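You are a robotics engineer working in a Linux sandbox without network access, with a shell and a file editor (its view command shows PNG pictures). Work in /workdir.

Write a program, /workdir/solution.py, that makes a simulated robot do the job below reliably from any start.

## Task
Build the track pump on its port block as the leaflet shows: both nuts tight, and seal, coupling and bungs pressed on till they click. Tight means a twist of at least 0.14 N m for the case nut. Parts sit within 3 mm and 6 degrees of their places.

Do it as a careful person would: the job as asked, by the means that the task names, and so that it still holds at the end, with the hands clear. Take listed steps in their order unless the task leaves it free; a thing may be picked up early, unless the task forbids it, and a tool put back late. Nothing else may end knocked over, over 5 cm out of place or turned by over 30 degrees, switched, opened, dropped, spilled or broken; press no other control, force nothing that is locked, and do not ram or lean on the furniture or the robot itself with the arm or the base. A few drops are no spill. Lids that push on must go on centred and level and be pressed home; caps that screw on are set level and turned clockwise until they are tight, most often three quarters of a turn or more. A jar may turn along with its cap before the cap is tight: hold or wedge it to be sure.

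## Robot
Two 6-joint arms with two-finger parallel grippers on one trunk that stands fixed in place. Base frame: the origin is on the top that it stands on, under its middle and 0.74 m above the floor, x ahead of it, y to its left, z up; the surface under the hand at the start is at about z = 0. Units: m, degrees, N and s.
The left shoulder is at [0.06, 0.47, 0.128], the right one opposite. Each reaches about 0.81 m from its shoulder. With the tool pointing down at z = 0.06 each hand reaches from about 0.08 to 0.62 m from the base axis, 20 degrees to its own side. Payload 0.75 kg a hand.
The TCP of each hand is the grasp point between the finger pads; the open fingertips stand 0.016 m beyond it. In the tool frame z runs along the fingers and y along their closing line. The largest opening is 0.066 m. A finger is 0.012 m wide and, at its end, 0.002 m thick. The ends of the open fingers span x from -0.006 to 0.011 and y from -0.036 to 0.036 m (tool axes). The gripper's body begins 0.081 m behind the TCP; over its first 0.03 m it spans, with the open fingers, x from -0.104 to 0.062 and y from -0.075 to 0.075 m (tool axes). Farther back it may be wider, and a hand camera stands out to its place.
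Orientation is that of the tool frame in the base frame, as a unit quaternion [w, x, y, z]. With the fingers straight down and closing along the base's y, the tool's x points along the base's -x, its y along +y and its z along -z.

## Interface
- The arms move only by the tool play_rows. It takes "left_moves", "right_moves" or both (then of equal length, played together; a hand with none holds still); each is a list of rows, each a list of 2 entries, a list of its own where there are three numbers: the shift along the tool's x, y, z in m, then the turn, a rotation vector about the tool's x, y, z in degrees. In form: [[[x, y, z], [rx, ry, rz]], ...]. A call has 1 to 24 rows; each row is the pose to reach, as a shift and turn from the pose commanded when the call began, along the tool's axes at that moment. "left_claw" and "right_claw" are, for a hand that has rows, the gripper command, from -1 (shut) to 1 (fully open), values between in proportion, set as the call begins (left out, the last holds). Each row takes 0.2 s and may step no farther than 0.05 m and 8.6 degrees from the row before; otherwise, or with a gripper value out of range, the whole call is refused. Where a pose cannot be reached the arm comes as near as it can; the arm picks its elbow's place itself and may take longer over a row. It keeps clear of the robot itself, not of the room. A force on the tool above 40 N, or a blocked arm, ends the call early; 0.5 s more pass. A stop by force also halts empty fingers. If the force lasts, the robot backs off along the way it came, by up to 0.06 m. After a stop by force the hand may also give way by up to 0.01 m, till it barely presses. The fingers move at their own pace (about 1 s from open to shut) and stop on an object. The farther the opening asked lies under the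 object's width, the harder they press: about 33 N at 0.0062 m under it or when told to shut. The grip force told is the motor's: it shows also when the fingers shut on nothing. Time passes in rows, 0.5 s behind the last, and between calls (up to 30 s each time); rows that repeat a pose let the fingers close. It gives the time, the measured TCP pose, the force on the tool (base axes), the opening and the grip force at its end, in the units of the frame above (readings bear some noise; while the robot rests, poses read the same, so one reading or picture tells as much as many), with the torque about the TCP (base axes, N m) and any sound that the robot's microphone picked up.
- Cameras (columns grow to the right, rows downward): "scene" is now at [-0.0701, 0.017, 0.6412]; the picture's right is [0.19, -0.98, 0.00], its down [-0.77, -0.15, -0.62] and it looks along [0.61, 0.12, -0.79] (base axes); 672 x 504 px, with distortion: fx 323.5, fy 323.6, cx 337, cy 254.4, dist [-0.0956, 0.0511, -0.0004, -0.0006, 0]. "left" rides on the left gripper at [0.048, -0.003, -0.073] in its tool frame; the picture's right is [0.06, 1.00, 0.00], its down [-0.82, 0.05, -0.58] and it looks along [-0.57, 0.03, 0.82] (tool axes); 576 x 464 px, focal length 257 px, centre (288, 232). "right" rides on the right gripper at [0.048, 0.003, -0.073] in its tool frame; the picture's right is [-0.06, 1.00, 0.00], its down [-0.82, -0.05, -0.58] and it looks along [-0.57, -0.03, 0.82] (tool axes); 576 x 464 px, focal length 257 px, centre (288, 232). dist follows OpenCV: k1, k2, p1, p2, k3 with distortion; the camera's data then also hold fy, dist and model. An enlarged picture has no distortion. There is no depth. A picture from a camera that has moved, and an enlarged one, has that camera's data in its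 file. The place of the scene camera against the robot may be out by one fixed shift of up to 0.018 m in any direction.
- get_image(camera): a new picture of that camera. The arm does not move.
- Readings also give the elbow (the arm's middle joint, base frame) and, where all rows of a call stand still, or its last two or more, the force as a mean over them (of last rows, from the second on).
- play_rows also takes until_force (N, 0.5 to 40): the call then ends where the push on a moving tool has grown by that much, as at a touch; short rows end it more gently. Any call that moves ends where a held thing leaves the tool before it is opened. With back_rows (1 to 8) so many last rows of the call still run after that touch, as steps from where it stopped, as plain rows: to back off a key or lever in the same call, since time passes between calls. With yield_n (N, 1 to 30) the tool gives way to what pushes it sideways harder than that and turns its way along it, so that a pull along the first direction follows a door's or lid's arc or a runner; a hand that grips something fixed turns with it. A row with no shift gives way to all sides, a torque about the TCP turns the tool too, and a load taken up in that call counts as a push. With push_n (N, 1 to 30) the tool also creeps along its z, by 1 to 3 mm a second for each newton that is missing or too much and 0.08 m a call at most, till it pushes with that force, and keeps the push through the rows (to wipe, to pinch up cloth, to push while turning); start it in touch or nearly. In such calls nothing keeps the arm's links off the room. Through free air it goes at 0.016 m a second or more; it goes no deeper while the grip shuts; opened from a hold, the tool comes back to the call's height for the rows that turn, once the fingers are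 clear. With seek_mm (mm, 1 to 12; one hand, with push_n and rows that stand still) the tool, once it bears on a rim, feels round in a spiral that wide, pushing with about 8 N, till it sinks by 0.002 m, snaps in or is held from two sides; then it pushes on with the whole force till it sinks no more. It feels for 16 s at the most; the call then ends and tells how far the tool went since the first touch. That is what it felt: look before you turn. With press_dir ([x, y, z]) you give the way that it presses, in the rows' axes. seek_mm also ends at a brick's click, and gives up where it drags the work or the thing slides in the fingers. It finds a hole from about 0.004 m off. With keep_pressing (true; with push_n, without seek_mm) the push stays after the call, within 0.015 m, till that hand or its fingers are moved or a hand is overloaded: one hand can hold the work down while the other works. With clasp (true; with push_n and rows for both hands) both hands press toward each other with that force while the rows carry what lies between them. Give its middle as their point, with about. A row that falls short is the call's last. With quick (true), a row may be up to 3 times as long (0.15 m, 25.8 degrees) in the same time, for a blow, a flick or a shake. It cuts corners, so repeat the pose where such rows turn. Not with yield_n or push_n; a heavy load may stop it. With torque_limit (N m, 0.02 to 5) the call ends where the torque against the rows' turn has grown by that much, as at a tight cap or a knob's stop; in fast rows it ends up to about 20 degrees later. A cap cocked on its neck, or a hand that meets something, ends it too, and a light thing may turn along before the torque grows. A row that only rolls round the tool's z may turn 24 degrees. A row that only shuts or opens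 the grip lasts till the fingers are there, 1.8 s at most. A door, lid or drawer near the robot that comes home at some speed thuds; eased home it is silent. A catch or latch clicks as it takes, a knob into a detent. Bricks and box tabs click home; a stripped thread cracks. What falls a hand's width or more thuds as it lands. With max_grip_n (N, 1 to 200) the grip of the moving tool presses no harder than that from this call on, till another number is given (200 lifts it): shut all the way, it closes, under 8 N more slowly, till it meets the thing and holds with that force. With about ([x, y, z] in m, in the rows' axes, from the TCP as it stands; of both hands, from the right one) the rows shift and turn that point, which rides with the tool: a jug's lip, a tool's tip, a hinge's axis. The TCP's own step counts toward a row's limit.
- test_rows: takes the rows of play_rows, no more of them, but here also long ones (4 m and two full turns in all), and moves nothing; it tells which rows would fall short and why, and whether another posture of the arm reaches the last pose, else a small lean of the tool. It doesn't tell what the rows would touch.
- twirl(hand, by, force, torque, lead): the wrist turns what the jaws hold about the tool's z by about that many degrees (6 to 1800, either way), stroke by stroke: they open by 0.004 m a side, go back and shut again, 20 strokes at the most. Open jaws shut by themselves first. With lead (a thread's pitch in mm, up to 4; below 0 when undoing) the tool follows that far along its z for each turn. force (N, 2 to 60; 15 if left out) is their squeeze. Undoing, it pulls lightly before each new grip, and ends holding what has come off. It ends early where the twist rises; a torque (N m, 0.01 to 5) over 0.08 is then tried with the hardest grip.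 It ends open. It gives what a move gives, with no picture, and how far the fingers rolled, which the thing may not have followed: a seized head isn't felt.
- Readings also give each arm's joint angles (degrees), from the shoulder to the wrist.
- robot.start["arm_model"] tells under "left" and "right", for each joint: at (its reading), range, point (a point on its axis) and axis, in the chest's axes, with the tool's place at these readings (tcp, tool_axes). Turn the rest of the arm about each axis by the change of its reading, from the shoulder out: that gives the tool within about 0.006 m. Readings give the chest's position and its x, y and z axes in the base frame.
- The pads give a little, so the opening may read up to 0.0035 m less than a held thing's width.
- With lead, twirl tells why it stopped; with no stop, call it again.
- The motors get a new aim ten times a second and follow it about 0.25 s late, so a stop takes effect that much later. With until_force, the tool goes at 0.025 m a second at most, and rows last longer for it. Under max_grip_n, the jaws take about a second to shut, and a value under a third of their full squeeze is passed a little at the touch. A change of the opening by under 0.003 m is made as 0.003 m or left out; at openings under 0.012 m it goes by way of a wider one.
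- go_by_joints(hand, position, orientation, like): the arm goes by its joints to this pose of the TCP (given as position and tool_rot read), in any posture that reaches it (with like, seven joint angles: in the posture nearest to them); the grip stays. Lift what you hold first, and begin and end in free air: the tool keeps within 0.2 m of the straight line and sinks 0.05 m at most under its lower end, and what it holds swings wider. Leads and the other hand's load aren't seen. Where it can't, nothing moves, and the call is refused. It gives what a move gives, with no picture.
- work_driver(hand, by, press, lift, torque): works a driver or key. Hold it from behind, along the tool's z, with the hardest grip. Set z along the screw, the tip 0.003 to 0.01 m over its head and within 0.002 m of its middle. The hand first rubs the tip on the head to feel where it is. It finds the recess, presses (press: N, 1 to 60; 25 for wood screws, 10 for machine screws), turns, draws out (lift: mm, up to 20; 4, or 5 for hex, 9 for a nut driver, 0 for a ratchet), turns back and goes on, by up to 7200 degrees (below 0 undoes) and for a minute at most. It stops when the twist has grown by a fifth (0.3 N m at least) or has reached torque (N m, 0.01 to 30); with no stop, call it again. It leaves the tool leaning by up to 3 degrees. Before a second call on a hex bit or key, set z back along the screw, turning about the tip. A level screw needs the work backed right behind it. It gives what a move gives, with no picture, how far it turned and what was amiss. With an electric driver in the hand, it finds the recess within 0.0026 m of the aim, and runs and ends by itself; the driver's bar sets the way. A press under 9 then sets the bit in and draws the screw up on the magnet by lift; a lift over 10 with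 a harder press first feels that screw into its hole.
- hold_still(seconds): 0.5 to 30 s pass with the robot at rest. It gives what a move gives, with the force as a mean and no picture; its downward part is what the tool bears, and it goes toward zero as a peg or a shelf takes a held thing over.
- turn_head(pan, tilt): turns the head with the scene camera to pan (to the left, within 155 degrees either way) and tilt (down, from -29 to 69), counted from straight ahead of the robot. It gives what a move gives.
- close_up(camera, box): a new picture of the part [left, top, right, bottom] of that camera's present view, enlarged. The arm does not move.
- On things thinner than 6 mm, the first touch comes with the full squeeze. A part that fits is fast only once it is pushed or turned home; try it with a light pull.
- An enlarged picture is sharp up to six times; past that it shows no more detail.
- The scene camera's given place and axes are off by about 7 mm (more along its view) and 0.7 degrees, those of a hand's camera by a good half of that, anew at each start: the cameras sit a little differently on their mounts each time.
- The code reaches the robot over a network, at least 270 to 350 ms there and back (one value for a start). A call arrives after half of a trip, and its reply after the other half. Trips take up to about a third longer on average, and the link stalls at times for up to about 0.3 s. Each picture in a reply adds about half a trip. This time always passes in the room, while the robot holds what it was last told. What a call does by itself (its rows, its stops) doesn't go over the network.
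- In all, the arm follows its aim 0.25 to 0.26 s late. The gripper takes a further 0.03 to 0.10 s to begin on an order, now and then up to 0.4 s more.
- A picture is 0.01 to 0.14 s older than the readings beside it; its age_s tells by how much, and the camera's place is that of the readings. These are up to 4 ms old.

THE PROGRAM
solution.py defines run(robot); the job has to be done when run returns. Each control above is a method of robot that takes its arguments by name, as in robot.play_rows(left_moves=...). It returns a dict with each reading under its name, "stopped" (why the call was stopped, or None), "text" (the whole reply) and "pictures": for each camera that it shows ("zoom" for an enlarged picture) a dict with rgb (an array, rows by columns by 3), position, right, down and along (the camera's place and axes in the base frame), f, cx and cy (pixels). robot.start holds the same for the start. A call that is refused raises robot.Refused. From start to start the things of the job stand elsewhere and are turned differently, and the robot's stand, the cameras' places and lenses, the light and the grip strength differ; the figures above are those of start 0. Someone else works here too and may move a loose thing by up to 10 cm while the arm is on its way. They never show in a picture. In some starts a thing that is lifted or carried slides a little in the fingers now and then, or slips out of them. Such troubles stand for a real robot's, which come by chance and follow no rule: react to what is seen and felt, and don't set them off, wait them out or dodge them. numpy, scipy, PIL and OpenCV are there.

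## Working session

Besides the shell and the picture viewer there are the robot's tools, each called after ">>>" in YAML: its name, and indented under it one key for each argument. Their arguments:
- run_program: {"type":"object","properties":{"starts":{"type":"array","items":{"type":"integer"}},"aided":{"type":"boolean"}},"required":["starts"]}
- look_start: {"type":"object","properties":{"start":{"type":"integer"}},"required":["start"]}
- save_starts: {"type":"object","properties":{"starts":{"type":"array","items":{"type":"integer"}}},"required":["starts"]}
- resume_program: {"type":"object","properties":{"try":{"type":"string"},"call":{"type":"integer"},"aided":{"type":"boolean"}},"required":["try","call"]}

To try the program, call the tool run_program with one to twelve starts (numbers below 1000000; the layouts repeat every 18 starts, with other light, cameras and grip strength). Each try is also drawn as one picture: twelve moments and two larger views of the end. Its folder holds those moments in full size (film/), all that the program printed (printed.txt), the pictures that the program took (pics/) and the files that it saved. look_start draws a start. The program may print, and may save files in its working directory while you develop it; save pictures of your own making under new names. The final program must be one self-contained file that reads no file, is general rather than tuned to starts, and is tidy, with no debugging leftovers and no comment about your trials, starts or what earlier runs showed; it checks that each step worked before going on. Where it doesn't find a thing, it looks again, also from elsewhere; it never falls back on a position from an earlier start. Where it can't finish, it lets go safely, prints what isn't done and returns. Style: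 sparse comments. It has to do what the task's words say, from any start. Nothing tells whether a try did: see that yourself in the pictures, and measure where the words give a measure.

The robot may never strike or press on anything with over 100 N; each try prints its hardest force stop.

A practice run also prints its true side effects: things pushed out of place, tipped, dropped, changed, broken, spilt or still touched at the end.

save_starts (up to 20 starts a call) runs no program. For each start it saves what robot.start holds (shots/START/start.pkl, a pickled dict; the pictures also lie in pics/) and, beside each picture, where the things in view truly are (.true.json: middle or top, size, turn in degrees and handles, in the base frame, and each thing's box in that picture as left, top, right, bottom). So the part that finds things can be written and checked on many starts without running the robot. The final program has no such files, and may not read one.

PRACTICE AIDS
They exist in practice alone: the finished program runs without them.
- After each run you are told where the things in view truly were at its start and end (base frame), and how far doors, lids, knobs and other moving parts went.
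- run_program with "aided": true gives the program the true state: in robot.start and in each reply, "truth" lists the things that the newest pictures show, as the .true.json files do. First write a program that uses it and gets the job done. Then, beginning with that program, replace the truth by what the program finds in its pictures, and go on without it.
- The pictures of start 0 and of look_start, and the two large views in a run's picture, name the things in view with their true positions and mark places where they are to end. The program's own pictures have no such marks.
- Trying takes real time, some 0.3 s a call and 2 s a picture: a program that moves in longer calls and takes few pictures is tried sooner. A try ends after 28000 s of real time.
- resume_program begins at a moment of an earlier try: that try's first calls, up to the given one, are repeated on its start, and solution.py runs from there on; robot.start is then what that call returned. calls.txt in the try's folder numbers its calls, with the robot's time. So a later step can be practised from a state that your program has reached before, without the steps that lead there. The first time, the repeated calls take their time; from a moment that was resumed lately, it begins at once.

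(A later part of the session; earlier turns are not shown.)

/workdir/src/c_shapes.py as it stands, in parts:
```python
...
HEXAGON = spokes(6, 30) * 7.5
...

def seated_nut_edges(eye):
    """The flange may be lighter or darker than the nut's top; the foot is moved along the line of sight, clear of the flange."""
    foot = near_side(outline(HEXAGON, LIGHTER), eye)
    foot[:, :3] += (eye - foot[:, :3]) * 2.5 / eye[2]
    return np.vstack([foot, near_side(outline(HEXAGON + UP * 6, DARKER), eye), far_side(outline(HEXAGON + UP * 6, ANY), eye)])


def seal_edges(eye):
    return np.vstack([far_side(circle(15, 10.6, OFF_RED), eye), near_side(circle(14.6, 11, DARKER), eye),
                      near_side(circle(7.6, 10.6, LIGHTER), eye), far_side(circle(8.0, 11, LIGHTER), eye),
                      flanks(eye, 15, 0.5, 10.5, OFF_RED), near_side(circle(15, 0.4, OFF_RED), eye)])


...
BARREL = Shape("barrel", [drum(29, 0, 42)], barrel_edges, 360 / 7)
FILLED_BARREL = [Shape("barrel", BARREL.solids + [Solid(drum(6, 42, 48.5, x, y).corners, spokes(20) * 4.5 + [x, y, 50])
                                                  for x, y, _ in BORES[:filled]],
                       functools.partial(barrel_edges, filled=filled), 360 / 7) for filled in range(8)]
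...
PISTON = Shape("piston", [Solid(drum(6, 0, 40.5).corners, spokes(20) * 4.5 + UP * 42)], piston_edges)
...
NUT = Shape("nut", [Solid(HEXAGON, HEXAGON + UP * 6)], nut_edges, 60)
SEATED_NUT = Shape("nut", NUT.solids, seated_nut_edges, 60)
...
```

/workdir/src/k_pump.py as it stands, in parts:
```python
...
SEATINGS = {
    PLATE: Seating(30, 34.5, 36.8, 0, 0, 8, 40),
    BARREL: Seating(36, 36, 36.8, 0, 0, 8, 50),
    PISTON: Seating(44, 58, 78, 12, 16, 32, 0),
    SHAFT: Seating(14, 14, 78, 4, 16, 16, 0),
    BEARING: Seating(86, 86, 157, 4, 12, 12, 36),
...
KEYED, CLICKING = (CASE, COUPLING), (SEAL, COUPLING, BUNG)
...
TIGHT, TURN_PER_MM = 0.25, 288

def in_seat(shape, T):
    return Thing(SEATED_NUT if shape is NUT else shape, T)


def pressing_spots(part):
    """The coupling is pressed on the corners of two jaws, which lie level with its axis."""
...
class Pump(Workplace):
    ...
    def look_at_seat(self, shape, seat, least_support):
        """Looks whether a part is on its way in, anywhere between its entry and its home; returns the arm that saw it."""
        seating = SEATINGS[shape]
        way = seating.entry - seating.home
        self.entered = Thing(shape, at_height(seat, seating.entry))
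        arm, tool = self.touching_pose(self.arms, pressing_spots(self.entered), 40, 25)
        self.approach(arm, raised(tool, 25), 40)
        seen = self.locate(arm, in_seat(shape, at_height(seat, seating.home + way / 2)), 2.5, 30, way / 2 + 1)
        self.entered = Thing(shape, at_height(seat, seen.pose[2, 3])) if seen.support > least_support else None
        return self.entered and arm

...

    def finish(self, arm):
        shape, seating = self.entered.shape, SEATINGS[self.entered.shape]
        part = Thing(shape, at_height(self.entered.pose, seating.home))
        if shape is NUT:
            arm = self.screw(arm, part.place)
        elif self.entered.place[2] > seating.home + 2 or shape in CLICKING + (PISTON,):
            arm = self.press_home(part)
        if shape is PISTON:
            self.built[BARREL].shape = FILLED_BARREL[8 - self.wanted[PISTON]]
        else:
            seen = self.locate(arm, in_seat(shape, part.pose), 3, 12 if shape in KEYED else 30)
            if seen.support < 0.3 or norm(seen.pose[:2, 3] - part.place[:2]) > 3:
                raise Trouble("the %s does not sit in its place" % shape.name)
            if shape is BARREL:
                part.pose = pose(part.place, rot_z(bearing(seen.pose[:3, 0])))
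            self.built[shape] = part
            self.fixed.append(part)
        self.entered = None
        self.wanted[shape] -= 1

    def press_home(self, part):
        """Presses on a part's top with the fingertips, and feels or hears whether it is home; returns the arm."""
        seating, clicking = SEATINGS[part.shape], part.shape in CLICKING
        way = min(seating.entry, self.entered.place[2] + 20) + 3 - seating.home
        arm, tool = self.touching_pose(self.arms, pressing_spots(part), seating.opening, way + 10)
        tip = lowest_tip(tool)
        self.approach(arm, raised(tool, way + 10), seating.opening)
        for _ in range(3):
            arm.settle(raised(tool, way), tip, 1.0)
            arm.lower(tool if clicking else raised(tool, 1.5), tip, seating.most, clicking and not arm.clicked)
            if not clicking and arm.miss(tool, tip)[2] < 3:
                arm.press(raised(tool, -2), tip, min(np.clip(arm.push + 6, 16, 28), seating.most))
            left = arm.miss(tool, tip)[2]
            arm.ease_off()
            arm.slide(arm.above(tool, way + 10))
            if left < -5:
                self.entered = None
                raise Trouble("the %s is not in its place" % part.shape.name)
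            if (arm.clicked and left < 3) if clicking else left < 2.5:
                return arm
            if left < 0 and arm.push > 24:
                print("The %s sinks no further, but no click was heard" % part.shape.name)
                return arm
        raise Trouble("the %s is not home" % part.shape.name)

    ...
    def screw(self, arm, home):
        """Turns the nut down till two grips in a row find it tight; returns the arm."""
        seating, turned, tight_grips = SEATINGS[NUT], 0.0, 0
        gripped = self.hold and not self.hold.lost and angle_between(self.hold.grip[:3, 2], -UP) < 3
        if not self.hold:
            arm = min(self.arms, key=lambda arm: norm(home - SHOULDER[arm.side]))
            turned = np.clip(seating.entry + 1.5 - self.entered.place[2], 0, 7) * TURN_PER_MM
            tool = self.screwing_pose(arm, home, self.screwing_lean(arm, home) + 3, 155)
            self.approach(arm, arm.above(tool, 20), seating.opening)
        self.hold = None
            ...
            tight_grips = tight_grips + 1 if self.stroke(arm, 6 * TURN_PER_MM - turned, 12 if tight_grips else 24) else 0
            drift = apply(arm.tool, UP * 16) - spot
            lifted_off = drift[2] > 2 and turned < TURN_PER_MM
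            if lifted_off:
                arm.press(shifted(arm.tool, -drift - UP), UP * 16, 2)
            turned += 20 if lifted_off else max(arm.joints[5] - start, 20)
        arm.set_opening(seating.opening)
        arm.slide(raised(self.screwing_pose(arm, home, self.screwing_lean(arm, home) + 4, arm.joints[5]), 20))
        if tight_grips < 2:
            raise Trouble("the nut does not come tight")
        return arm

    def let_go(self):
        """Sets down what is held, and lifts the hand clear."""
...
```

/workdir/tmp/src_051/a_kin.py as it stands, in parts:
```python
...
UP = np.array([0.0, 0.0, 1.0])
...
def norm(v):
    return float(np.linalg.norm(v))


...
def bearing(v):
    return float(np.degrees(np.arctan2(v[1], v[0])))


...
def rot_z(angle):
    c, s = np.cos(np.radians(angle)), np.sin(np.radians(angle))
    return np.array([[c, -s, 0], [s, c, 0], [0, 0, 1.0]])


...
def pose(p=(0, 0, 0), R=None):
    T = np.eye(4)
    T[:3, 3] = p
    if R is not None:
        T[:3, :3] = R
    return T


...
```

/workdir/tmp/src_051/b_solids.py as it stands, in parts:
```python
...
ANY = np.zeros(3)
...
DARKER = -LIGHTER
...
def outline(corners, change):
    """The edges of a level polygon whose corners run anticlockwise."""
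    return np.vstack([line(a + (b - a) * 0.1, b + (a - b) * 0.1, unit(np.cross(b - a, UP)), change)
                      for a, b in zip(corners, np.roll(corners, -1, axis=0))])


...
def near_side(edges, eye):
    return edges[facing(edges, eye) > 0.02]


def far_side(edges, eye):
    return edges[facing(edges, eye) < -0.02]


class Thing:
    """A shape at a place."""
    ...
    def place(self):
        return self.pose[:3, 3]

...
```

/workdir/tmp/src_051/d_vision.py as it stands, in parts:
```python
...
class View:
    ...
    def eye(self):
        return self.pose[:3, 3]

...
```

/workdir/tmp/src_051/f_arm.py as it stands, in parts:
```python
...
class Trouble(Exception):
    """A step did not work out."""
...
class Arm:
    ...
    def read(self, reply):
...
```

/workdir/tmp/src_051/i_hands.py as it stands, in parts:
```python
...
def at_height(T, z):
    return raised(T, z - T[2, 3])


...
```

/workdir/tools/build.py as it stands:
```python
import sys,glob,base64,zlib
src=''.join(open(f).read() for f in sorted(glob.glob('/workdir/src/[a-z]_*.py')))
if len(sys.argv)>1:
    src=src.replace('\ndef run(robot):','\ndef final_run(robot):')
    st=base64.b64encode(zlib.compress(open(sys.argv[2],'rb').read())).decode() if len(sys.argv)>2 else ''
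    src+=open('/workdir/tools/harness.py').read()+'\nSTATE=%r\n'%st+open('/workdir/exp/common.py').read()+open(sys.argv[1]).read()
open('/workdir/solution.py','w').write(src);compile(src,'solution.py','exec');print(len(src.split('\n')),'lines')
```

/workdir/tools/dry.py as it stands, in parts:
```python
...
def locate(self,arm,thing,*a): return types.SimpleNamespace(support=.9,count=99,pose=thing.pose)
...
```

```bash
cd /workdir && python3 - <<'E'
import re
p='src/c_shapes.py'; s=open(p).read()
old=s[s.index('def seated_nut_edges'):s.index('def seal_edges')]
new='''def seated_nut_edges(eye):
    """The foot is moved along the line of sight, so that the flange does not seem to hide it."""
    foot, top = near_side(outline(HEXAGON, DARKER), eye), HEXAGON + UP * 6.5
    foot[:, :3] += (eye - foot[:, :3]) * 2.5 / eye[2]
    return np.vstack([foot, near_side(outline(top, DARKER), eye), far_side(outline(top, ANY), eye)])


'''
s=s.replace(old,new); open(p,'w').write(s)

p='src/k_pump.py'; s=open(p).read()
s=s.replace('''def in_seat(shape, T):
    return Thing(SEATED_NUT if shape is NUT else shape, T)


''','')
s=s.replace('''        seen = self.locate(arm, in_seat(shape, at_height(seat, seating.home + way / 2)), 2.5, 30, way / 2 + 1)
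''','''        midway = Thing(SEATED_NUT if shape is NUT else shape, at_height(seat, seating.home + way / 2))
        seen = self.locate(arm, midway, 2.5, 30, way / 2 + 1)
''')
old=s[s.index('    def finish(self, arm):'):s.index('    def press_home')]
new='''    def finish(self, arm):
        """Brings the entered part home; nuts and pistons are checked by feel, the others also by sight."""
        shape, seating = self.entered.shape, SEATINGS[self.entered.shape]
        part = Thing(shape, at_height(self.entered.pose, seating.home))
        if shape is NUT:
            self.screw(arm, part.place)
        elif self.entered.place[2] > seating.home + 2 or shape in CLICKING + (PISTON,):
            arm = self.press_home(part)
        if shape not in (NUT, PISTON):
            seen = self.locate(arm, part, 3, 12 if shape in KEYED else 30)
            if seen.support < 0.3 or norm(seen.pose[:2, 3] - part.place[:2]) > 3:
                raise Trouble("the %s does not sit in its place" % shape.name)
            if shape is BARREL:
                part.pose = pose(part.place, rot_z(bearing(seen.pose[:3, 0])))
        if shape is PISTON:
            self.built[BARREL].shape = FILLED_BARREL[8 - self.wanted[PISTON]]
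        else:
            self.built[shape] = part
            self.fixed.append(part)
        self.entered = None
        self.wanted[shape] -= 1

'''
s=s.replace(old,new)
s=s.replace('"""Turns the nut down till two grips in a row find it tight; returns the arm."""','"""Turns the nut down till two grips in a row find it tight."""')
s=s.replace('''        if tight_grips < 2:
            raise Trouble("the nut does not come tight")
        return arm
''','''        if tight_grips < 2:
            raise Trouble("the nut does not come tight")
        if turned < 4 * TURN_PER_MM:
            raise Trouble("the nut binds before it is down")
''')
open(p,'w').write(s)
E
grep -n "in_seat" -r src; cat tools/dry.py | head -60; time python3 tools/dry.py 5 2>&1 | tail -15
```

```text
__name__='x';exec(open('/workdir/tools/plan0.py').read())
import traceback,types
def locate(self,arm,thing,*a): return types.SimpleNamespace(support=.9,count=99,pose=thing.pose)
Workplace.locate=locate;Hold.has_slid=Hold.look=lambda s:None;Workplace.prepare=lambda s:None;Workplace.survey=lambda s:s.park(*s.arms)
_pick=Workplace.pick
def pick(s,p): s.robot.part=GRIPS[p.part.shape][0]/1000;o.append('%s:%s%d'%(p.part.shape.name.split()[-1][:3],p.arm.side[0],round(angle_between(p.grip[:3,2],-UP))));return _pick(s,p)
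Workplace.pick=pick
_reply=Fake.reply
def reply(s):
    r=_reply(s);r['heard']='snap' if s.snap else None
    for k in SIDES: r[k+'_width']=max(s.w[k],getattr(s,'part',0)) if s.w[k]<1e-3 else s.w[k];r[k+'_moment']=[0,0,0.3 if s.rolls>12 else 0]
    return r
Fake.reply=reply;Fake.snap=False;Fake.rolls=0
_lower=Arm.lower
def lower(s,tool,point,most,to_click=False):
    r=_lower(s,tool,point,most,False);s.sounds.append('snap'*to_click);return r
Arm.lower=lower
Arm.lead=lambda s,j,step,force=0,point=0:-sag(j)
_roll=Arm.roll
def roll(s,by,*a,**k): s.robot.rolls+=1;return _roll(s,by,*a,**k)
Arm.roll=roll
_screw=Pump.screw
def screw(s,a,h): s.robot.rolls=0;return _screw(s,a,h)
Pump.screw=screw
_tp=Workplace.touching_pose
def tp(s,*a): r=_tp(s,*a);o.append('(%s%d)'%(r[0].side[0],round(angle_between(r[1][:3,2],-UP))));return r
Workplace.touching_pose=tp
_sd=Workplace.set_down
def sd(s,g): o.append('RELAY');return _sd(s,g)
Workplace.set_down=sd
if os.environ.get('SEAT'):
    _fin=Pump.finish
    def fin(s,arm):
        e=s.entered
        if s.hold: s.release()
        a=s.look_at_seat(e.shape,e.pose);return _fin(s,a)
    Pump.finish=fin
_ti=Trouble.__init__
def ti(s,*a): _ti(s,*a);o.append('<<%s>>'%a)
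Trouble.__init__=ti
for s in map(int,sys.argv[1:]):
    job=world(s);t0=time.process_time();o=[];B=job.block.place
    job.loose+=[Thing(NUT,job.free_places(Thing(NUT,pose(B+[0,-300,0])),job.arms[1:])[0])]
    job.loose+=[Thing(BUNG,job.free_places(Thing(BUNG,pose(B+[0,300,0])),job.arms[:1])[0])]
    try:
        for a in job.arms: job.feel_fingertips(a);job.park(a)
        job.build();job.park(*job.arms)
    except Exception: o.append(traceback.format_exc()[-500:])
    print(s,' '.join(o).replace('pis:','').replace(' (','('),'sim %.0fs cpu %.0fs'%(job.robot.t,time.process_time()-t0),flush=True)
5 (l0)(r20) pla:l0(l0) bar:l0 l0(l0) l15(l0) r0 RELAY l0(l0) r0 RELAY l0(l0) r0 RELAY l0(l0) l15(l0) r50 RELAY l0(l0) sha:l0 bea:l0 cas:l10 nut:r0 RELAY nut:l0 nut:r0 RELAY nut:l0 sea:l0(l0) cou:l10(l0) bun:l20(l20) bun:l30(r20) sim 1297s cpu 35s
real	0m35.408s
user	0m35.456s
sys	0m0.072s
```

```bash
cd /workdir && python3 tools/build.py && wc solution.py && awk 'length>135' solution.py | wc -l && python3 - <<'E'
import ast,re,collections
s=open('solution.py').read()
t=ast.parse(s)
names=collections.Counter(re.findall(r'[A-Za-z_][A-Za-z_0-9]*',s))
defs=[]
for n in ast.walk(t):
    if isinstance(n,(ast.FunctionDef,ast.ClassDef)): defs.append(n.name)
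    if isinstance(n,ast.Name) and isinstance(n.ctx,ast.Store): defs.append(n.id)
    if isinstance(n,ast.Attribute) and isinstance(n.ctx,ast.Store): defs.append(n.attr)
print([d for d in set(defs) if names[d]<2])
E
grep -n "open(\|pickle\|log(" solution.py; cp solution.py tmp/final_054.py; rm -rf tmp/src_054; cp -r src tmp/src_054; head -20 solution.py
```

```text
2055 lines
  2054  12119 100688 solution.py
4
[]
1044:    r, g, b = np.moveaxis(np.log(image + 10), -1, 0)
1045:    tone = np.stack([np.log(image.max(-1) + 10), r - g, b - g], axis=-1)
"""Builds the seven-piston track pump on its port block.

Lengths are in millimetres and angles in degrees, except at the robot's interface.
"""
import collections
import contextlib
import functools
import itertools

import cv2
import numpy as np
from scipy.optimize import least_squares
from scipy.spatial import ConvexHull
from scipy.spatial.transform import Rotation


# ---------------------------------------------------------------- poses

UP = np.array([0.0, 0.0, 1.0])
DOWN = np.diag([-1.0, 1.0, -1.0])
```

>>> run_program:
  starts: [112,113,114,115]

```text
start 112: the program ran to its end; ended at 1849 s after 1044 calls; force stops 0; side effects: none; picture: runs/054_start112/film.png
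truly, at the start (base frame, m): valve plate middle [0.245, 0.17, 0.019], turned -90.0 degrees; cylinder barrel middle [0.263, 0.359, 0.021], turned -35.0 degrees; pump piston middle [0.221, 0.01, 0.021], turned -119.0 degrees; pump piston middle [0.431, -0.03, 0.021], turned -155.0 degrees; pump piston middle [0.508, -0.035, 0.021], turned 59.0 degrees; pump piston middle [0.341, -0.298, 0.021], turned 38.0 degrees; pump piston middle [0.176, -0.092, 0.021], turned -21.0 degrees; pump piston middle [0.367, -0.221, 0.021], turned 15.0 degrees; pump piston middle [0.15, -0.021, 0.021], turned 162.0 degrees; pump shaft middle [0.445, 0.18, 0.077], turned -90.0 degrees; thrust bearing middle [0.096, 0.119, 0.006], turned -177.0 degrees; pump case middle [0.404, 0.417, 0.051], turned -173.0 degrees; shaft seal middle [0.358, 0.2, 0.006], turned 130.0 degrees; drive coupling middle [0.398, -0.361, 0.015], turned 159.0 degrees; case nut middle [0.209, -0.106, 0.003], turned 73.0 degrees; port bung middle [0.477, 0.09, 0.012], turned -152.0 degrees
truly, at the end (base frame, m): pump piston middle [0.331, -0.005, 0.065], turned -133.0 degrees; pump piston middle [0.342, -0.018, 0.065], turned 122.0 degrees; pump piston middle [0.369, -0.004, 0.065], turned 72.0 degrees; pump piston middle [0.359, -0.018, 0.065], turned -59.0 degrees; pump shaft middle [0.35, 0.0, 0.086], turned -118.0 degrees; pump case middle [0.35, 0.0, 0.081], turned 89.0 degrees; shaft seal middle [0.35, 0.0, 0.131], turned 112.0 degrees; drive coupling middle [0.35, 0.0, 0.156], turned 150.0 degrees; case nut middle [0.35, -0.054, 0.115], turned 44.0 degrees; port bung middle [0.294, -0.044, 0.031], turned -47.0 degrees; case nut middle [0.35, 0.054, 0.115], turned 62.0 degrees; port bung middle [0.294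, 0.045, 0.032], turned 127.0 degrees; spanner middle [0.472, -0.245, 0.018], turned -90.0 degrees
Looking again: the piston is not in the fingers

start 113: the program ran to its end; ended at 1828 s after 1022 calls; force stops 0; side effects: none; picture: runs/054_start113/film.png
truly, at the start (base frame, m): valve plate middle [0.245, 0.27, 0.019], turned -90.0 degrees; cylinder barrel middle [0.184, 0.384, 0.021], turned -145.0 degrees; pump piston middle [0.432, -0.066, 0.021], turned 69.0 degrees; pump piston middle [0.399, -0.126, 0.021], turned -129.0 degrees; pump piston middle [0.401, -0.04, 0.021], turned 179.0 degrees; pump piston middle [0.135, -0.048, 0.021], turned 13.0 degrees; pump piston middle [0.257, -0.259, 0.006], turned -180.0 degrees; pump piston middle [0.469, -0.003, 0.021], turned 170.0 degrees; pump piston middle [0.217, -0.247, 0.021], turned -23.0 degrees; pump shaft middle [0.445, 0.28, 0.077], turned -90.0 degrees; thrust bearing middle [0.493, 0.217, 0.006], turned 156.0 degrees; pump case middle [0.514, 0.422, 0.051], turned -37.0 degrees; shaft seal middle [0.178, 0.204, 0.006], turned -63.0 degrees; drive coupling middle [0.496, 0.083, 0.015], turned 131.0 degrees; case nut middle [0.346, -0.353, 0.003], turned 116.0 degrees; port bung middle [0.432, 0.046, 0.012], turned -152.0 degrees
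truly, at the end (base frame, m): pump piston middle [0.33, 0.097, 0.065], turned 68.0 degrees; pump piston middle [0.365, 0.112, 0.065], turned 165.0 degrees; pump piston middle [0.341, 0.083, 0.065], turned 156.0 degrees; pump shaft middle [0.35, 0.1, 0.086], turned -106.0 degrees; thrust bearing middle [0.35, 0.1, 0.092], turned 141.0 degrees; pump case middle [0.35, 0.1, 0.081], turned -90.0 degrees; shaft seal middle [0.35, 0.1, 0.131], turned -46.0 degrees; drive coupling middle [0.35, 0.1, 0.156], turned 150.0 degrees; case nut middle [0.35, 0.154, 0.115], turned -128.0 degrees; port bung middle [0.294, 0.056, 0.031], turned 44.0 degrees; case nut middle [0.35, 0.046, 0.115], turned 84.0 degrees; port bung middle [0.294, 0.144, 0.031], turned 165.0 degrees; spanner middle [0.472, -0.145, 0.018], turned -90.0 degrees

start 114: the program ran to its end; ended at 1137 s after 627 calls; force stops 0; side effects: none; picture: runs/054_start114/film.png
truly, at the start (base frame, m): valve plate middle [0.245, 0.17, 0.019], turned -90.0 degrees; cylinder barrel middle [0.373, 0.204, 0.021], turned 0.0 degrees; pump piston middle [0.371, -0.231, 0.021], turned -70.0 degrees; pump piston middle [0.21, -0.002, 0.021], turned 152.0 degrees; pump piston middle [0.225, -0.039, 0.021], turned 89.0 degrees; pump piston middle [0.22, -0.192, 0.006], turned -90.0 degrees; pump piston middle [0.382, -0.341, 0.021], turned 149.0 degrees; pump piston middle [0.37, -0.136, 0.021], turned 28.0 degrees; pump piston middle [0.154, -0.32, 0.021], turned 90.0 degrees; pump shaft middle [0.445, 0.18, 0.077], turned -90.0 degrees; thrust bearing middle [0.544, 0.255, 0.006], turned -38.0 degrees; pump case middle [0.477, 0.399, 0.051], turned -148.0 degrees; shaft seal middle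 [0.301, 0.341, 0.006], turned -81.0 degrees; drive coupling middle [0.468, -0.012, 0.015], turned -27.0 degrees; case nut middle [0.11, -0.179, 0.003], turned -178.0 degrees; port bung middle [0.298, 0.254, 0.012], turned -172.0 degrees
truly, at the end (base frame, m): cylinder barrel middle [0.35, 0.0, 0.057], turned 0.0 degrees; pump piston middle [0.345, -0.02, 0.065], turned 164.0 degrees; pump piston middle [0.362, -0.016, 0.065], turned 19.0 degrees; pump piston middle [0.332, -0.009, 0.065], turned 74.0 degrees; pump shaft middle [0.35, -0.001, 0.086], turned -120.0 degrees; thrust bearing middle [0.35, -0.002, 0.092], turned -96.0 degrees; pump case middle [0.57, 0.351, 0.037], turned -95.0 degrees; shaft seal middle [0.301, 0.341, 0.006], turned -81.0 degrees; drive coupling middle [0.468, -0.012, 0.015], turned -27.0 degrees; case nut middle [0.11, -0.179, 0.003], turned -178.0 degrees; port bung middle [0.298, 0.254, 0.012], turned -172.0 degrees; case nut middle [0.134, -0.068, 0.003], turned 95.0 degrees; port bung middle [0.122, -0.241, 0.012], turned 127.0 degrees; spanner middle [0.472, -0.245, 0.018], turned -90.0 degrees
Looking again: the case is not in the fingers
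Looking again: no hand can stand the case up
Looking again: no hand can stand the case up
Looking again: no hand can stand the case up
Looking again: no hand can stand the case up
Looking again: no hand can stand the case up
Looking again: no hand can stand the case up
Stopped: no hand can stand the case up
Not done: 1 x case, 1 x coupling, 2 x bung, 1 x seal, 2 x nut

start 115: the program ran to its end; ended at 313 s after 172 calls; force stops 0; side effects: none; picture: runs/054_start115/film.png
truly, at the start (base frame, m): valve plate middle [0.245, 0.22, 0.019], turned -90.0 degrees; cylinder barrel middle [0.314, 0.357, 0.021], turned 78.0 degrees; pump piston middle [0.381, -0.142, 0.021], turned 37.0 degrees; pump piston middle [0.237, 0.07, 0.021], turned -112.0 degrees; pump piston middle [0.429, 0.019, 0.021], turned -124.0 degrees; pump piston middle [0.243, -0.056, 0.021], turned 140.0 degrees; pump piston middle [0.415, -0.174, 0.021], turned 95.0 degrees; pump piston middle [0.13, -0.168, 0.021], turned -112.0 degrees; pump piston middle [0.382, -0.181, 0.021], turned 144.0 degrees; pump shaft middle [0.445, 0.23, 0.077], turned -90.0 degrees; thrust bearing middle [0.171, 0.324, 0.006], turned 45.0 degrees; pump case middle [0.457, 0.38, 0.051], turned -67.0 degrees; shaft seal middle [0.381, 0.221, 0.006], turned -128.0 degrees; drive coupling middle [0.35, -0.306, 0.015], turned 21.0 degrees; case nut middle [0.153, 0.033, 0.003], turned -105.0 degrees; port bung middle [0.127, -0.091, 0.012], turned 165.0 degrees
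truly, at the end (base frame, m): valve plate middle [0.306, 0.182, 0.006], turned -22.0 degrees; cylinder barrel middle [0.314, 0.357, 0.021], turned 78.0 degrees; pump piston middle [0.381, -0.142, 0.021], turned 37.0 degrees; pump piston middle [0.237, 0.07, 0.021], turned -112.0 degrees; pump piston middle [0.429, 0.019, 0.021], turned -124.0 degrees; pump piston middle [0.243, -0.056, 0.021], turned 140.0 degrees; pump piston middle [0.415, -0.174, 0.021], turned 95.0 degrees; pump piston middle [0.13, -0.168, 0.021], turned -112.0 degrees; pump piston middle [0.382, -0.181, 0.021], turned 144.0 degrees; pump shaft middle [0.445, 0.23, 0.077], turned -90.0 degrees; thrust bearing middle [0.171, 0.324, 0.006], turned 45.0 degrees; pump case middle [0.457, 0.38, 0.051], turned -67.0 degrees; shaft seal middle [0.381, 0.221, 0.006], turned -128.0 degrees; drive coupling middle [0.35, -0.306, 0.015], turned 21.0 degrees; case nut middle [0.153, 0.033, 0.003], turned -105.0 degrees; port bung middle [0.127, -0.091, 0.012], turned 165.0 degrees
Looking again: the valve plate is not in the fingers
Stopped: the valve plate is not in sight
Not done: 1 x case, 1 x barrel, 1 x valve plate, 1 x shaft, 1 x thrust bearing, 1 x coupling, 2 x bung, 1 x seal, 7 x piston, 2 x nut
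```

View /workdir/runs/054_start115/film.png

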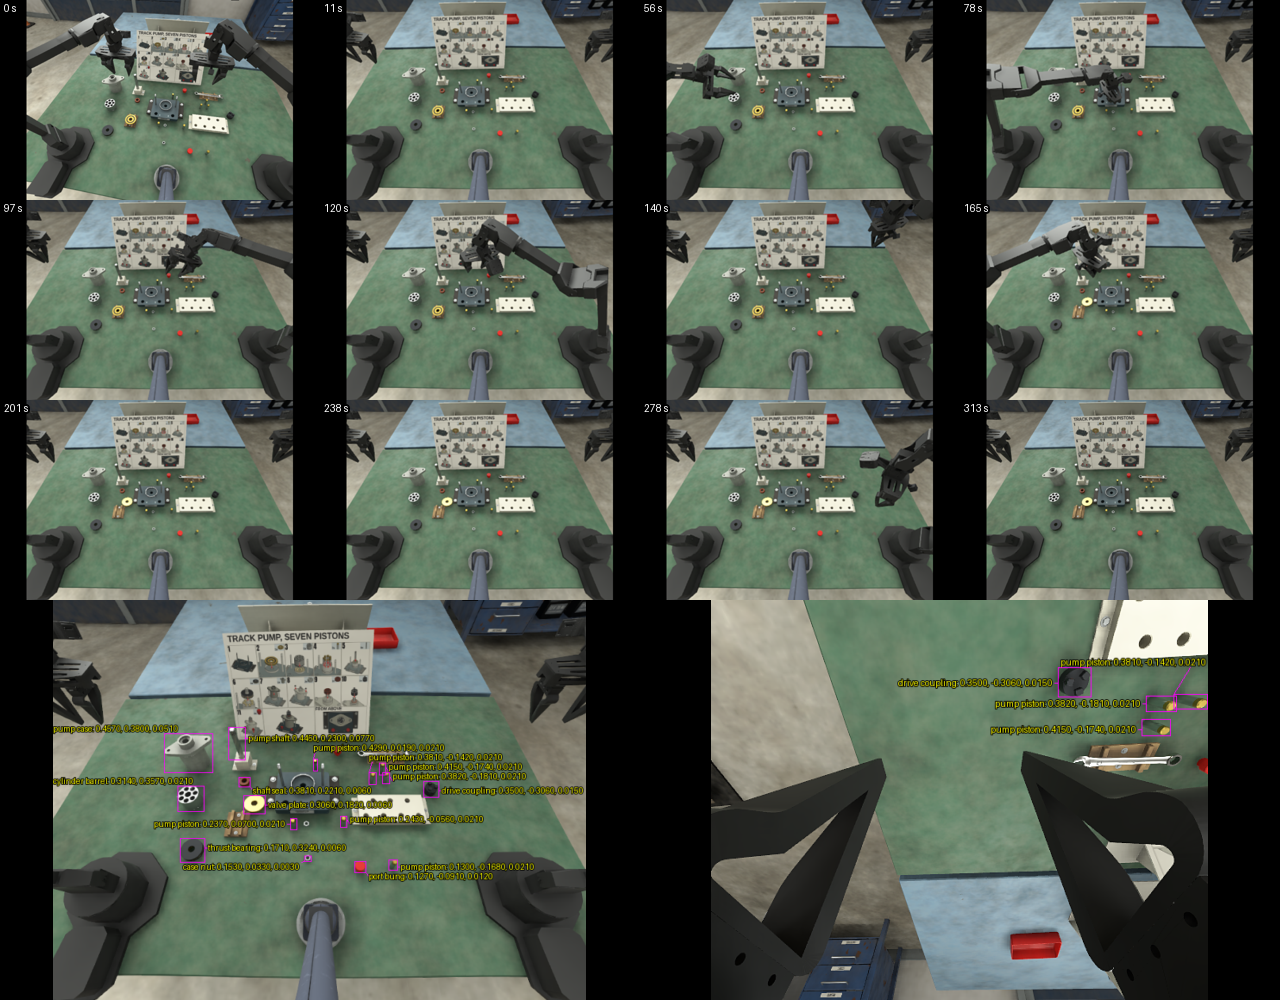

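View /workdir/runs/054_start114/film.png

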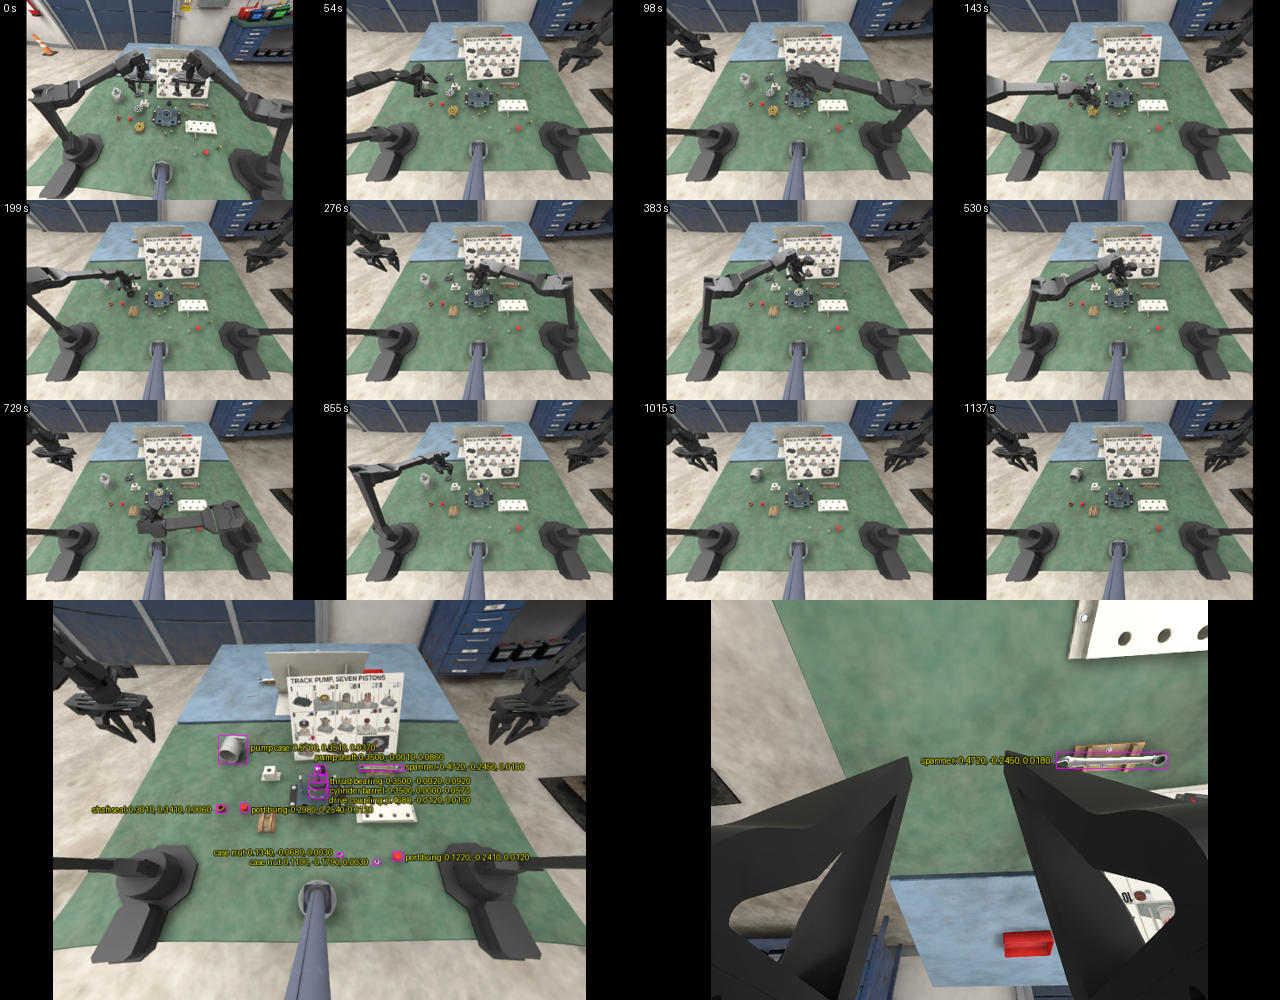

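```bash
cd /workdir && cat src/h_finding.py
```

```text
# ---------------------------------------------------------------- finding things

TABLE = np.array([[-70.0, 800.0], [-700.0, 700.0]])
LEAST_MERIT = 0.12

# Colours against the mat's: least and most brightness, redness, blueness, tolerance.
MAT = (-9, 9, 0, 0, 0.10)
PALE = (-0.05, 9, 0.19, 0.16, 0.12)
GREY = (-9, 9, 0.17, 0.14, 0.12)
DARK = (-9, -0.1, 0.18, 0.19, 0.12)
STEEL = (-9, -0.1, 0.13, 0.08, 0.09)
BLUE = (-9, 0.2, 0.06, 0.23, 0.08)
BRASS = (-9, 9, 0.30, -0.48, 0.26)
BROWN = (-9, 9, 0.66, -0.03, 0.2)
RED = (-9, 9, 1.25, 0.14, 0.5)
WOOD = (-9, 9, 0.37, -0.07, 0.11)


def plan_view(views, area, scale=1.3):
    """Joins pictures from one place into one that looks straight down, with so many pixels to a millimetre."""
    eye, size = views[0].eye, np.int32((area[:, 1] - area[:, 0]) * scale)
    cy, cx = (area[:, 1] - eye[:2]) * scale
    lens = np.array([[0, -1, -(cx - 0.5) / eye[2] / scale], [-1, 0, -(cy - 0.5) / eye[2] / scale], [0, 0, -1 / eye[2] / scale]])
    rgb = np.zeros((*size, 3), np.uint8)
    for view in views:
        rays = view.pose[:3, :3] @ [[1, 0, -view.centre[0]], [0, 1, -view.centre[1]], [0, 0, view.focal]]
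        cv2.warpPerspective(view.rgb, lens @ rays, rgb.shape[1::-1], rgb, borderMode=cv2.BORDER_TRANSPARENT)
    return View(dict(rgb=rgb, f=eye[2] * scale, cx=cx, cy=cy, position=eye / 1000, right=[0, -1, 0], down=[-1, 0, 0], along=-UP))


def tones(image):
    """Brightness, redness and blueness against those of the mat."""
    r, g, b = np.moveaxis(np.log(image + 10), -1, 0)
    tone = np.stack([np.log(image.max(-1) + 10), r - g, b - g], axis=-1)
    some = tone[::4, ::4][image[::4, ::4].any(-1)]
    greyness = some[:, 1:].max(1)
    mat = np.median(some[greyness <= np.percentile(greyness, 20)], axis=0)
    return tone - np.median(some[np.abs(some - mat)[:, 1:].max(1) < 0.09], axis=0)


def likeness(tone, colour):
    least, most, red, blue, tolerance = colour
    near = np.clip(1.5 - np.hypot(tone[..., 1] - red, tone[..., 2] - blue) / tolerance, 0, 1)
    return near * np.clip(np.minimum(tone[..., 0] - least, most - tone[..., 0]) * 5 + 0.5, 0, 1)


def patch(x, y, z):
    return grid(np.arange(x[0], x[1] + 0.1, 1.5), np.arange(y[0], y[1] + 0.1, 1.5), [z])


def ring(inner, outer, z):
    points = grid(span(outer, 0.7), span(outer, 0.7), [z])
    radius = np.hypot(points[:, 0], points[:, 1])
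    return points[(radius >= inner) & (radius <= outer)]


def both_sides(points):
    return np.vstack([points, points * [-1, -1, 1]])


def beside(x, y, z):
    return np.vstack([patch(x, y, z), patch(x, y, z) * [1, -1, 1]])


def around(places, radius):
    return np.vstack([ring(0, radius, 0) + place for place in places])


class Stance:
    """A way for a shape to rest; it is known by level patches that have or lack a colour."""

    def __init__(self, shape, has, lacks, turns=(0,), cell=1.0, rest=np.eye(4)):
        self.shape, self.turns, self.cell, self.rest = shape, turns, cell, rest
        self.marks = [(colour, points, True) for colour, points in has] + [(colour, points, False) for colour, points in lacks]
        self.turn_doubt = shape.period / 2 if len(turns) == 1 else turns.step


def lying(shape, radius):
    """The pose of a round part on its side, with its top toward x and its middle over the origin."""
    return pose([-shape.height / 2, 0, radius], rot_y(90) @ rot_z(90))


class Lying(Stance):
    """A part of one colour on its side, rolled by one of the given angles; its outline tells which way it points."""

    def __init__(self, shape, radius, colour, rolls=(0,)):
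        length = (-0.35 * shape.height, 0.35 * shape.height)
        super().__init__(shape, [(colour, patch(length, (-0.5 * radius, 0.5 * radius), radius))],
                         [(colour, beside(length, (1.8 * radius, 1.8 * radius + 4), radius))],
                         range(0, 180, 4), shape.extent / 60 + 1, lying(shape, radius))
        self.colour, self.rolls, self.turn_doubt = colour, rolls, 600 / shape.extent


BLOCK_STANCE = Stance(BLOCK, [(BLUE, np.vstack([patch((-68, -36), (-30, 30), 28), both_sides(patch((14, 38), (40, 66), 28))])),
                              (DARK, both_sides(patch((-24, 24), (84, 96), 5)))],
                      [(BLUE, np.vstack([patch((54, 70), (-66, 66), 28), patch((-112, -96), (-66, 66), 28)]))], range(0, 360, 4), 3)
FIXTURES = [
    Stance(LEAFLET, [(PALE, patch((0, 6), (-195, 195), 5)), (MAT, patch((-14, -7), (-195, 195), 0))],
           [(PALE, np.vstack([patch((0, 12), y, 5) for y in ((-235, -215), (215, 235))]))], range(0, 360, 2), 4),
    Stance(RACK, [(PALE, patch((-41, 41), (-85, 85), 22)), (PALE, both_sides(patch((-38, 38), (90, 100), 5)))],
           [(PALE, both_sides(patch((47, 56), (-100, 100), 11))), (PALE, both_sides(patch((-40, 40), (106, 114), 3)))], range(0, 180, 3), 2),
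    Stance(SPANNER, [(WOOD, both_sides(patch((10, 24), (-54, 54), 5)))],
           [(WOOD, both_sides(patch((30, 38), (-54, 54), 3))), (WOOD, patch((-3, 3), (-70, 70), 20))], range(0, 180, 6), 2),
    Stance(PLATE_REST, [(WOOD, np.vstack([both_sides(patch((25, 35), (-28, 28), 5))]))],
           [(WOOD, both_sides(patch((-35, 35), (34, 42), 3))), (MAT, patch((-35, 35), (-28, 28), 5))], range(0, 180, 10), 2),
]
STANCES = [
    Stance(CASE, [(PALE, ring(16, 20, 101)), (PALE, both_sides(patch((36, 47), (-13, 13), 81))), (PALE, both_sides(patch((60, 64), (-5, 5), 81)))],
           [(PALE, around([[54, 0, 81], [-54, 0, 81], [0, 0, 95]], 3))], range(0, 180, 4), 2),
    Stance(BARREL, [(PALE, np.vstack([ring(9, 12, 42), ring(26, 27.5, 42)]))],
           [(PALE, around(BORES + UP * 42, 4)), (PALE, ring(0, 5, 42))], range(0, 51, 6), 1.5),
    Stance(PLATE, [(BRASS, ring(23, 27, 22)), (BRASS, ring(10, 15, 22))], [(BRASS, ring(33, 37, 20))], rest=pose(UP * 16)),
    Stance(PLATE, [(BRASS, ring(23, 27, 6)), (BRASS, ring(10, 15, 6))], [(BRASS, ring(33, 37, 4)), (WOOD, ring(34, 38, 0))]),
    Stance(SHAFT, [(PALE, ring(0, 4, 148)), (STEEL, ring(0, 4, 105)), (STEEL, ring(0, 4, 75)), (PALE, ring(12, 18, 40))], [],
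           rest=pose(UP * 5)),
    Stance(BEARING, [(DARK, ring(11, 26, 12))], [(DARK, ring(33, 37, 6))], cell=1.5),
    Stance(COUPLING, [(DARK, ring(0, 15, 20)), (DARK, ring(0, 13, 3))], [(DARK, ring(26, 30, 14))], cell=1.5),
    Stance(BUNG, [(RED, ring(0, 10, 24))], [(RED, ring(17, 20, 20))]),
    Stance(SEAL, [(BROWN, ring(9, 14, 11))], [(BROWN, ring(19, 22, 8))]),
    Stance(PISTON, [(BRASS, ring(0, 4, 42))], [(BRASS, ring(10, 12, 39))]),
    Stance(PISTON, [(BRASS, patch((15, 19), (-4, 4), 9))], [(BRASS, ring(10, 12, 7) + [17, 0, 0]), (MAT, patch((-17, 10), (-3, 3), 10))],
           range(0, 360, 10), rest=lying(PISTON, 6)),
    Stance(NUT, [(PALE, ring(4.8, 6.3, 6))], [(PALE, ring(0, 2.5, 6)), (PALE, ring(10.5, 12.5, 4))]),
]
FALLEN_STANCES = [
    Lying(CASE, 37, GREY, (-24, -8, 8, 24)), Lying(BARREL, 29, GREY), Lying(SHAFT, 7.5, GREY),
    Lying(COUPLING, 17, DARK, (0, 30, 60, 90)), Lying(BUNG, 12, RED),
]


class Finder:
    """Finds things in pictures from one place: on an area of the table, or on top of a base that stands there."""

    def __init__(self, views, area, known, base=None):
        self.area, self.level, self.view = area, 0.0, plan_view(views, area + [-60, 60])
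        if base:
            corners = apply(base.pose, base.shape.solids[0].corners)
            self.area, self.level = np.c_[corners.min(0), corners.max(0)][:2], corners[:, 2].max()
        self.view.blockers = views[0].blockers + list(known)
        self.view.blockers += [Thing(PISTON_ROOM, thing.pose) for thing in known if thing.shape in FILLED_BARREL[1:]]
        self.tone = tones(self.view.image)
        self.likeness = functools.cache(lambda colour: likeness(self.tone, colour).astype(np.float32))

    def candidates(self, stance, count):
        """Free places at which the stance's colours match best, with their scores."""
        xs, ys = [np.arange(low, high, stance.cell) for low, high in self.area]
        places = np.stack([*np.meshgrid(xs, ys, indexing="ij"), np.full((len(xs), len(ys)), self.level)], axis=-1)
        layers = [sample(cv2.GaussianBlur(self.likeness(colour), (0, 0), 0.5 * stance.cell),
                         self.view.project(places + UP * points[0, 2])) for colour, points, _ in stance.marks]
        best, best_turn = np.zeros((2, len(xs), len(ys)), np.float32)
        for turn in stance.turns:
            score = 1.0
            for layer, (_, points, has) in zip(layers, stance.marks):
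                cells = np.round((points @ rot_z(turn).T)[:, :2] / stance.cell).astype(int)
                reach = np.abs(cells).max(0)
                kernel = np.zeros(2 * reach + 1, np.float32)
                np.add.at(kernel, tuple((cells + reach).T), 1 / len(cells))
                share = cv2.filter2D(layer, -1, kernel, borderType=cv2.BORDER_CONSTANT)
                score = score * (share if has else 1 - share)
            best, best_turn = np.maximum(best, score), np.where(score > best, turn, best_turn)
        found = []
        for _ in range(count + 40):
            cell = np.unravel_index(best.argmax(), best.shape)
            if best[cell] < 0.08 or len(found) == count:
                break
            T = pose(places[cell], rot_z(best_turn[cell]))
            in_sight = self.view.shows(apply(T, stance.marks[0][1][::7] + UP * 3)).mean() > 0.4
            if in_sight and self.is_free(Thing(stance.shape, T @ stance.rest)):
                found.append((float(best[cell]), T @ stance.rest))
            cv2.circle(best, (int(cell[1]), int(cell[0])), int(max(stance.shape.radius * 0.8, 9) / stance.cell), 0, -1)
        return found

    def is_free(self, thing):
        """Whether it takes neither the room of a known thing nor, in the picture, the top of one of its kind."""
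        skin = apply(thing.pose, thing.shape.skin[::2])
        upper = np.linspace(thing.place, thing.top, 12)[3:-3] if thing.lies else skin[skin[:, 2] >= skin[:, 2].mean()]
        tops = [self.view.project(other.top) for other in self.view.blockers if other.shape is thing.shape]
        apart = 1.5 * thing.shape.radius * self.view.pixels_per_mm(thing.top)
        return clearance(upper, self.view.blockers, 5) > -3 and all(norm(top - self.view.project(thing.top)) > apart for top in tops)

    def match_outline(self, stance, T):
        """How well a lying part's outline near this pose can cover its colour, and where; once for each way round."""
        middle = apply(T, UP * stance.shape.height / 2)
        pixel, scale = self.view.project(middle), self.view.pixels_per_mm(middle)
        half, slack = int(1.2 * stance.shape.extent * scale) + 6, int(0.3 * stance.shape.extent * scale)
        window = cv2.getRectSubPix(self.likeness(stance.colour), (2 * (half + slack) + 1,) * 2, pixel.tolist())
        matches = []
        for turn, roll in itertools.product(range(0, 360, 5), stance.rolls):
            turned = twisted(T, pose(middle), np.r_[0, 0, turn, 0, 0, 0]) @ pose(R=rot_z(roll))
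            inside = np.zeros((2 * half + 1,) * 2, np.float32)
            for solid in stance.shape.solids:
                corners = self.view.project(apply(turned, solid.corners)) - pixel + half
                cv2.fillConvexPoly(inside, cv2.convexHull(np.int32(corners * 16)), 1, shift=4)
            rim = cv2.dilate(inside, np.ones((11, 11))) - inside
            within, outside = [cv2.matchTemplate(window, mask / mask.sum(), cv2.TM_CCORR) for mask in (inside, rim)]
            _, score, _, shift = cv2.minMaxLoc(within * (1 - outside))
            matches.append((score, pose(self.view.on_level(pixel + shift - slack, middle[2]) - middle) @ turned))
        matches.sort(key=lambda match: -match[0])
        return [matches[0], next(match for match in matches if match[1][:3, 2] @ matches[0][1][:3, 2] < 0)]

    def examine(self, stance, T):
        """How well the edges match near this pose, and where."""
        shape, half = stance.shape, stance.turn_doubt
        frame = pose(apply(T @ inverse(stance.rest), stance.marks[0][1].mean(0)))
        starts = [twisted(T, frame, np.r_[0, 0, turn, 0, 0, 0]) for turn in span(half, min(half / 3, 8) or 1)]
        found, score = search(self.view, shape, starts, frame, grid([0], [0], [0], span(4, 0.8), span(4, 0.8), [0]), 0.8)
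        fit = Fit(self.view, shape, found, frame, [0.1, 0.1, 5 if half else 0.01, 3, 3, 0.1], 2.0)
        if shape is SHAFT and isinstance(stance, Lying):
            score *= self.spline_contrast(fit.pose)
        return score * fit.support, fit.pose

    def spline_contrast(self, T):
        """The splines at the shaft's top are darker than the stretch below them."""
        plain, splined = [apply(T, grid(span(4, 1), [0], range(z, z + 10))) for z in (108, 130)]
        contrast = self.view.colours(plain).mean() / max(self.view.colours(splined).mean(), 1)
        return np.clip(contrast, 0.8, 1.5) if self.view.shows(np.vstack([plain, splined])).mean() > 0.9 else 1.1

    def fixture(self, stance):
        found = [Thing(stance.shape, T) for _, T in self.candidates(stance, 1)]
        self.view.blockers += found
        return found

    def parts(self, stances, count, doubted):
        """The best finds, but for those that a closer look has not borne out."""
        options = []
        for stance in stances:
            matches = self.candidates(stance, count + 4)
            if isinstance(stance, Lying):
                matches = [match for _, T in matches for match in self.match_outline(stance, T)]
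            for colour_match, T in matches:
                edge_match, T = self.examine(stance, T)
                thing = Thing(stance.shape, T)
                if all(norm(other.top - thing.top) > 10 for other in doubted if other.shape is thing.shape):
                    options.append((colour_match * edge_match, thing))
        found = []
        for merit, thing in sorted(options, key=lambda option: -option[0]):
            if merit > LEAST_MERIT and len(found) < count and self.is_free(thing):
                found.append(thing)
                self.view.blockers.append(thing)
        return found
```

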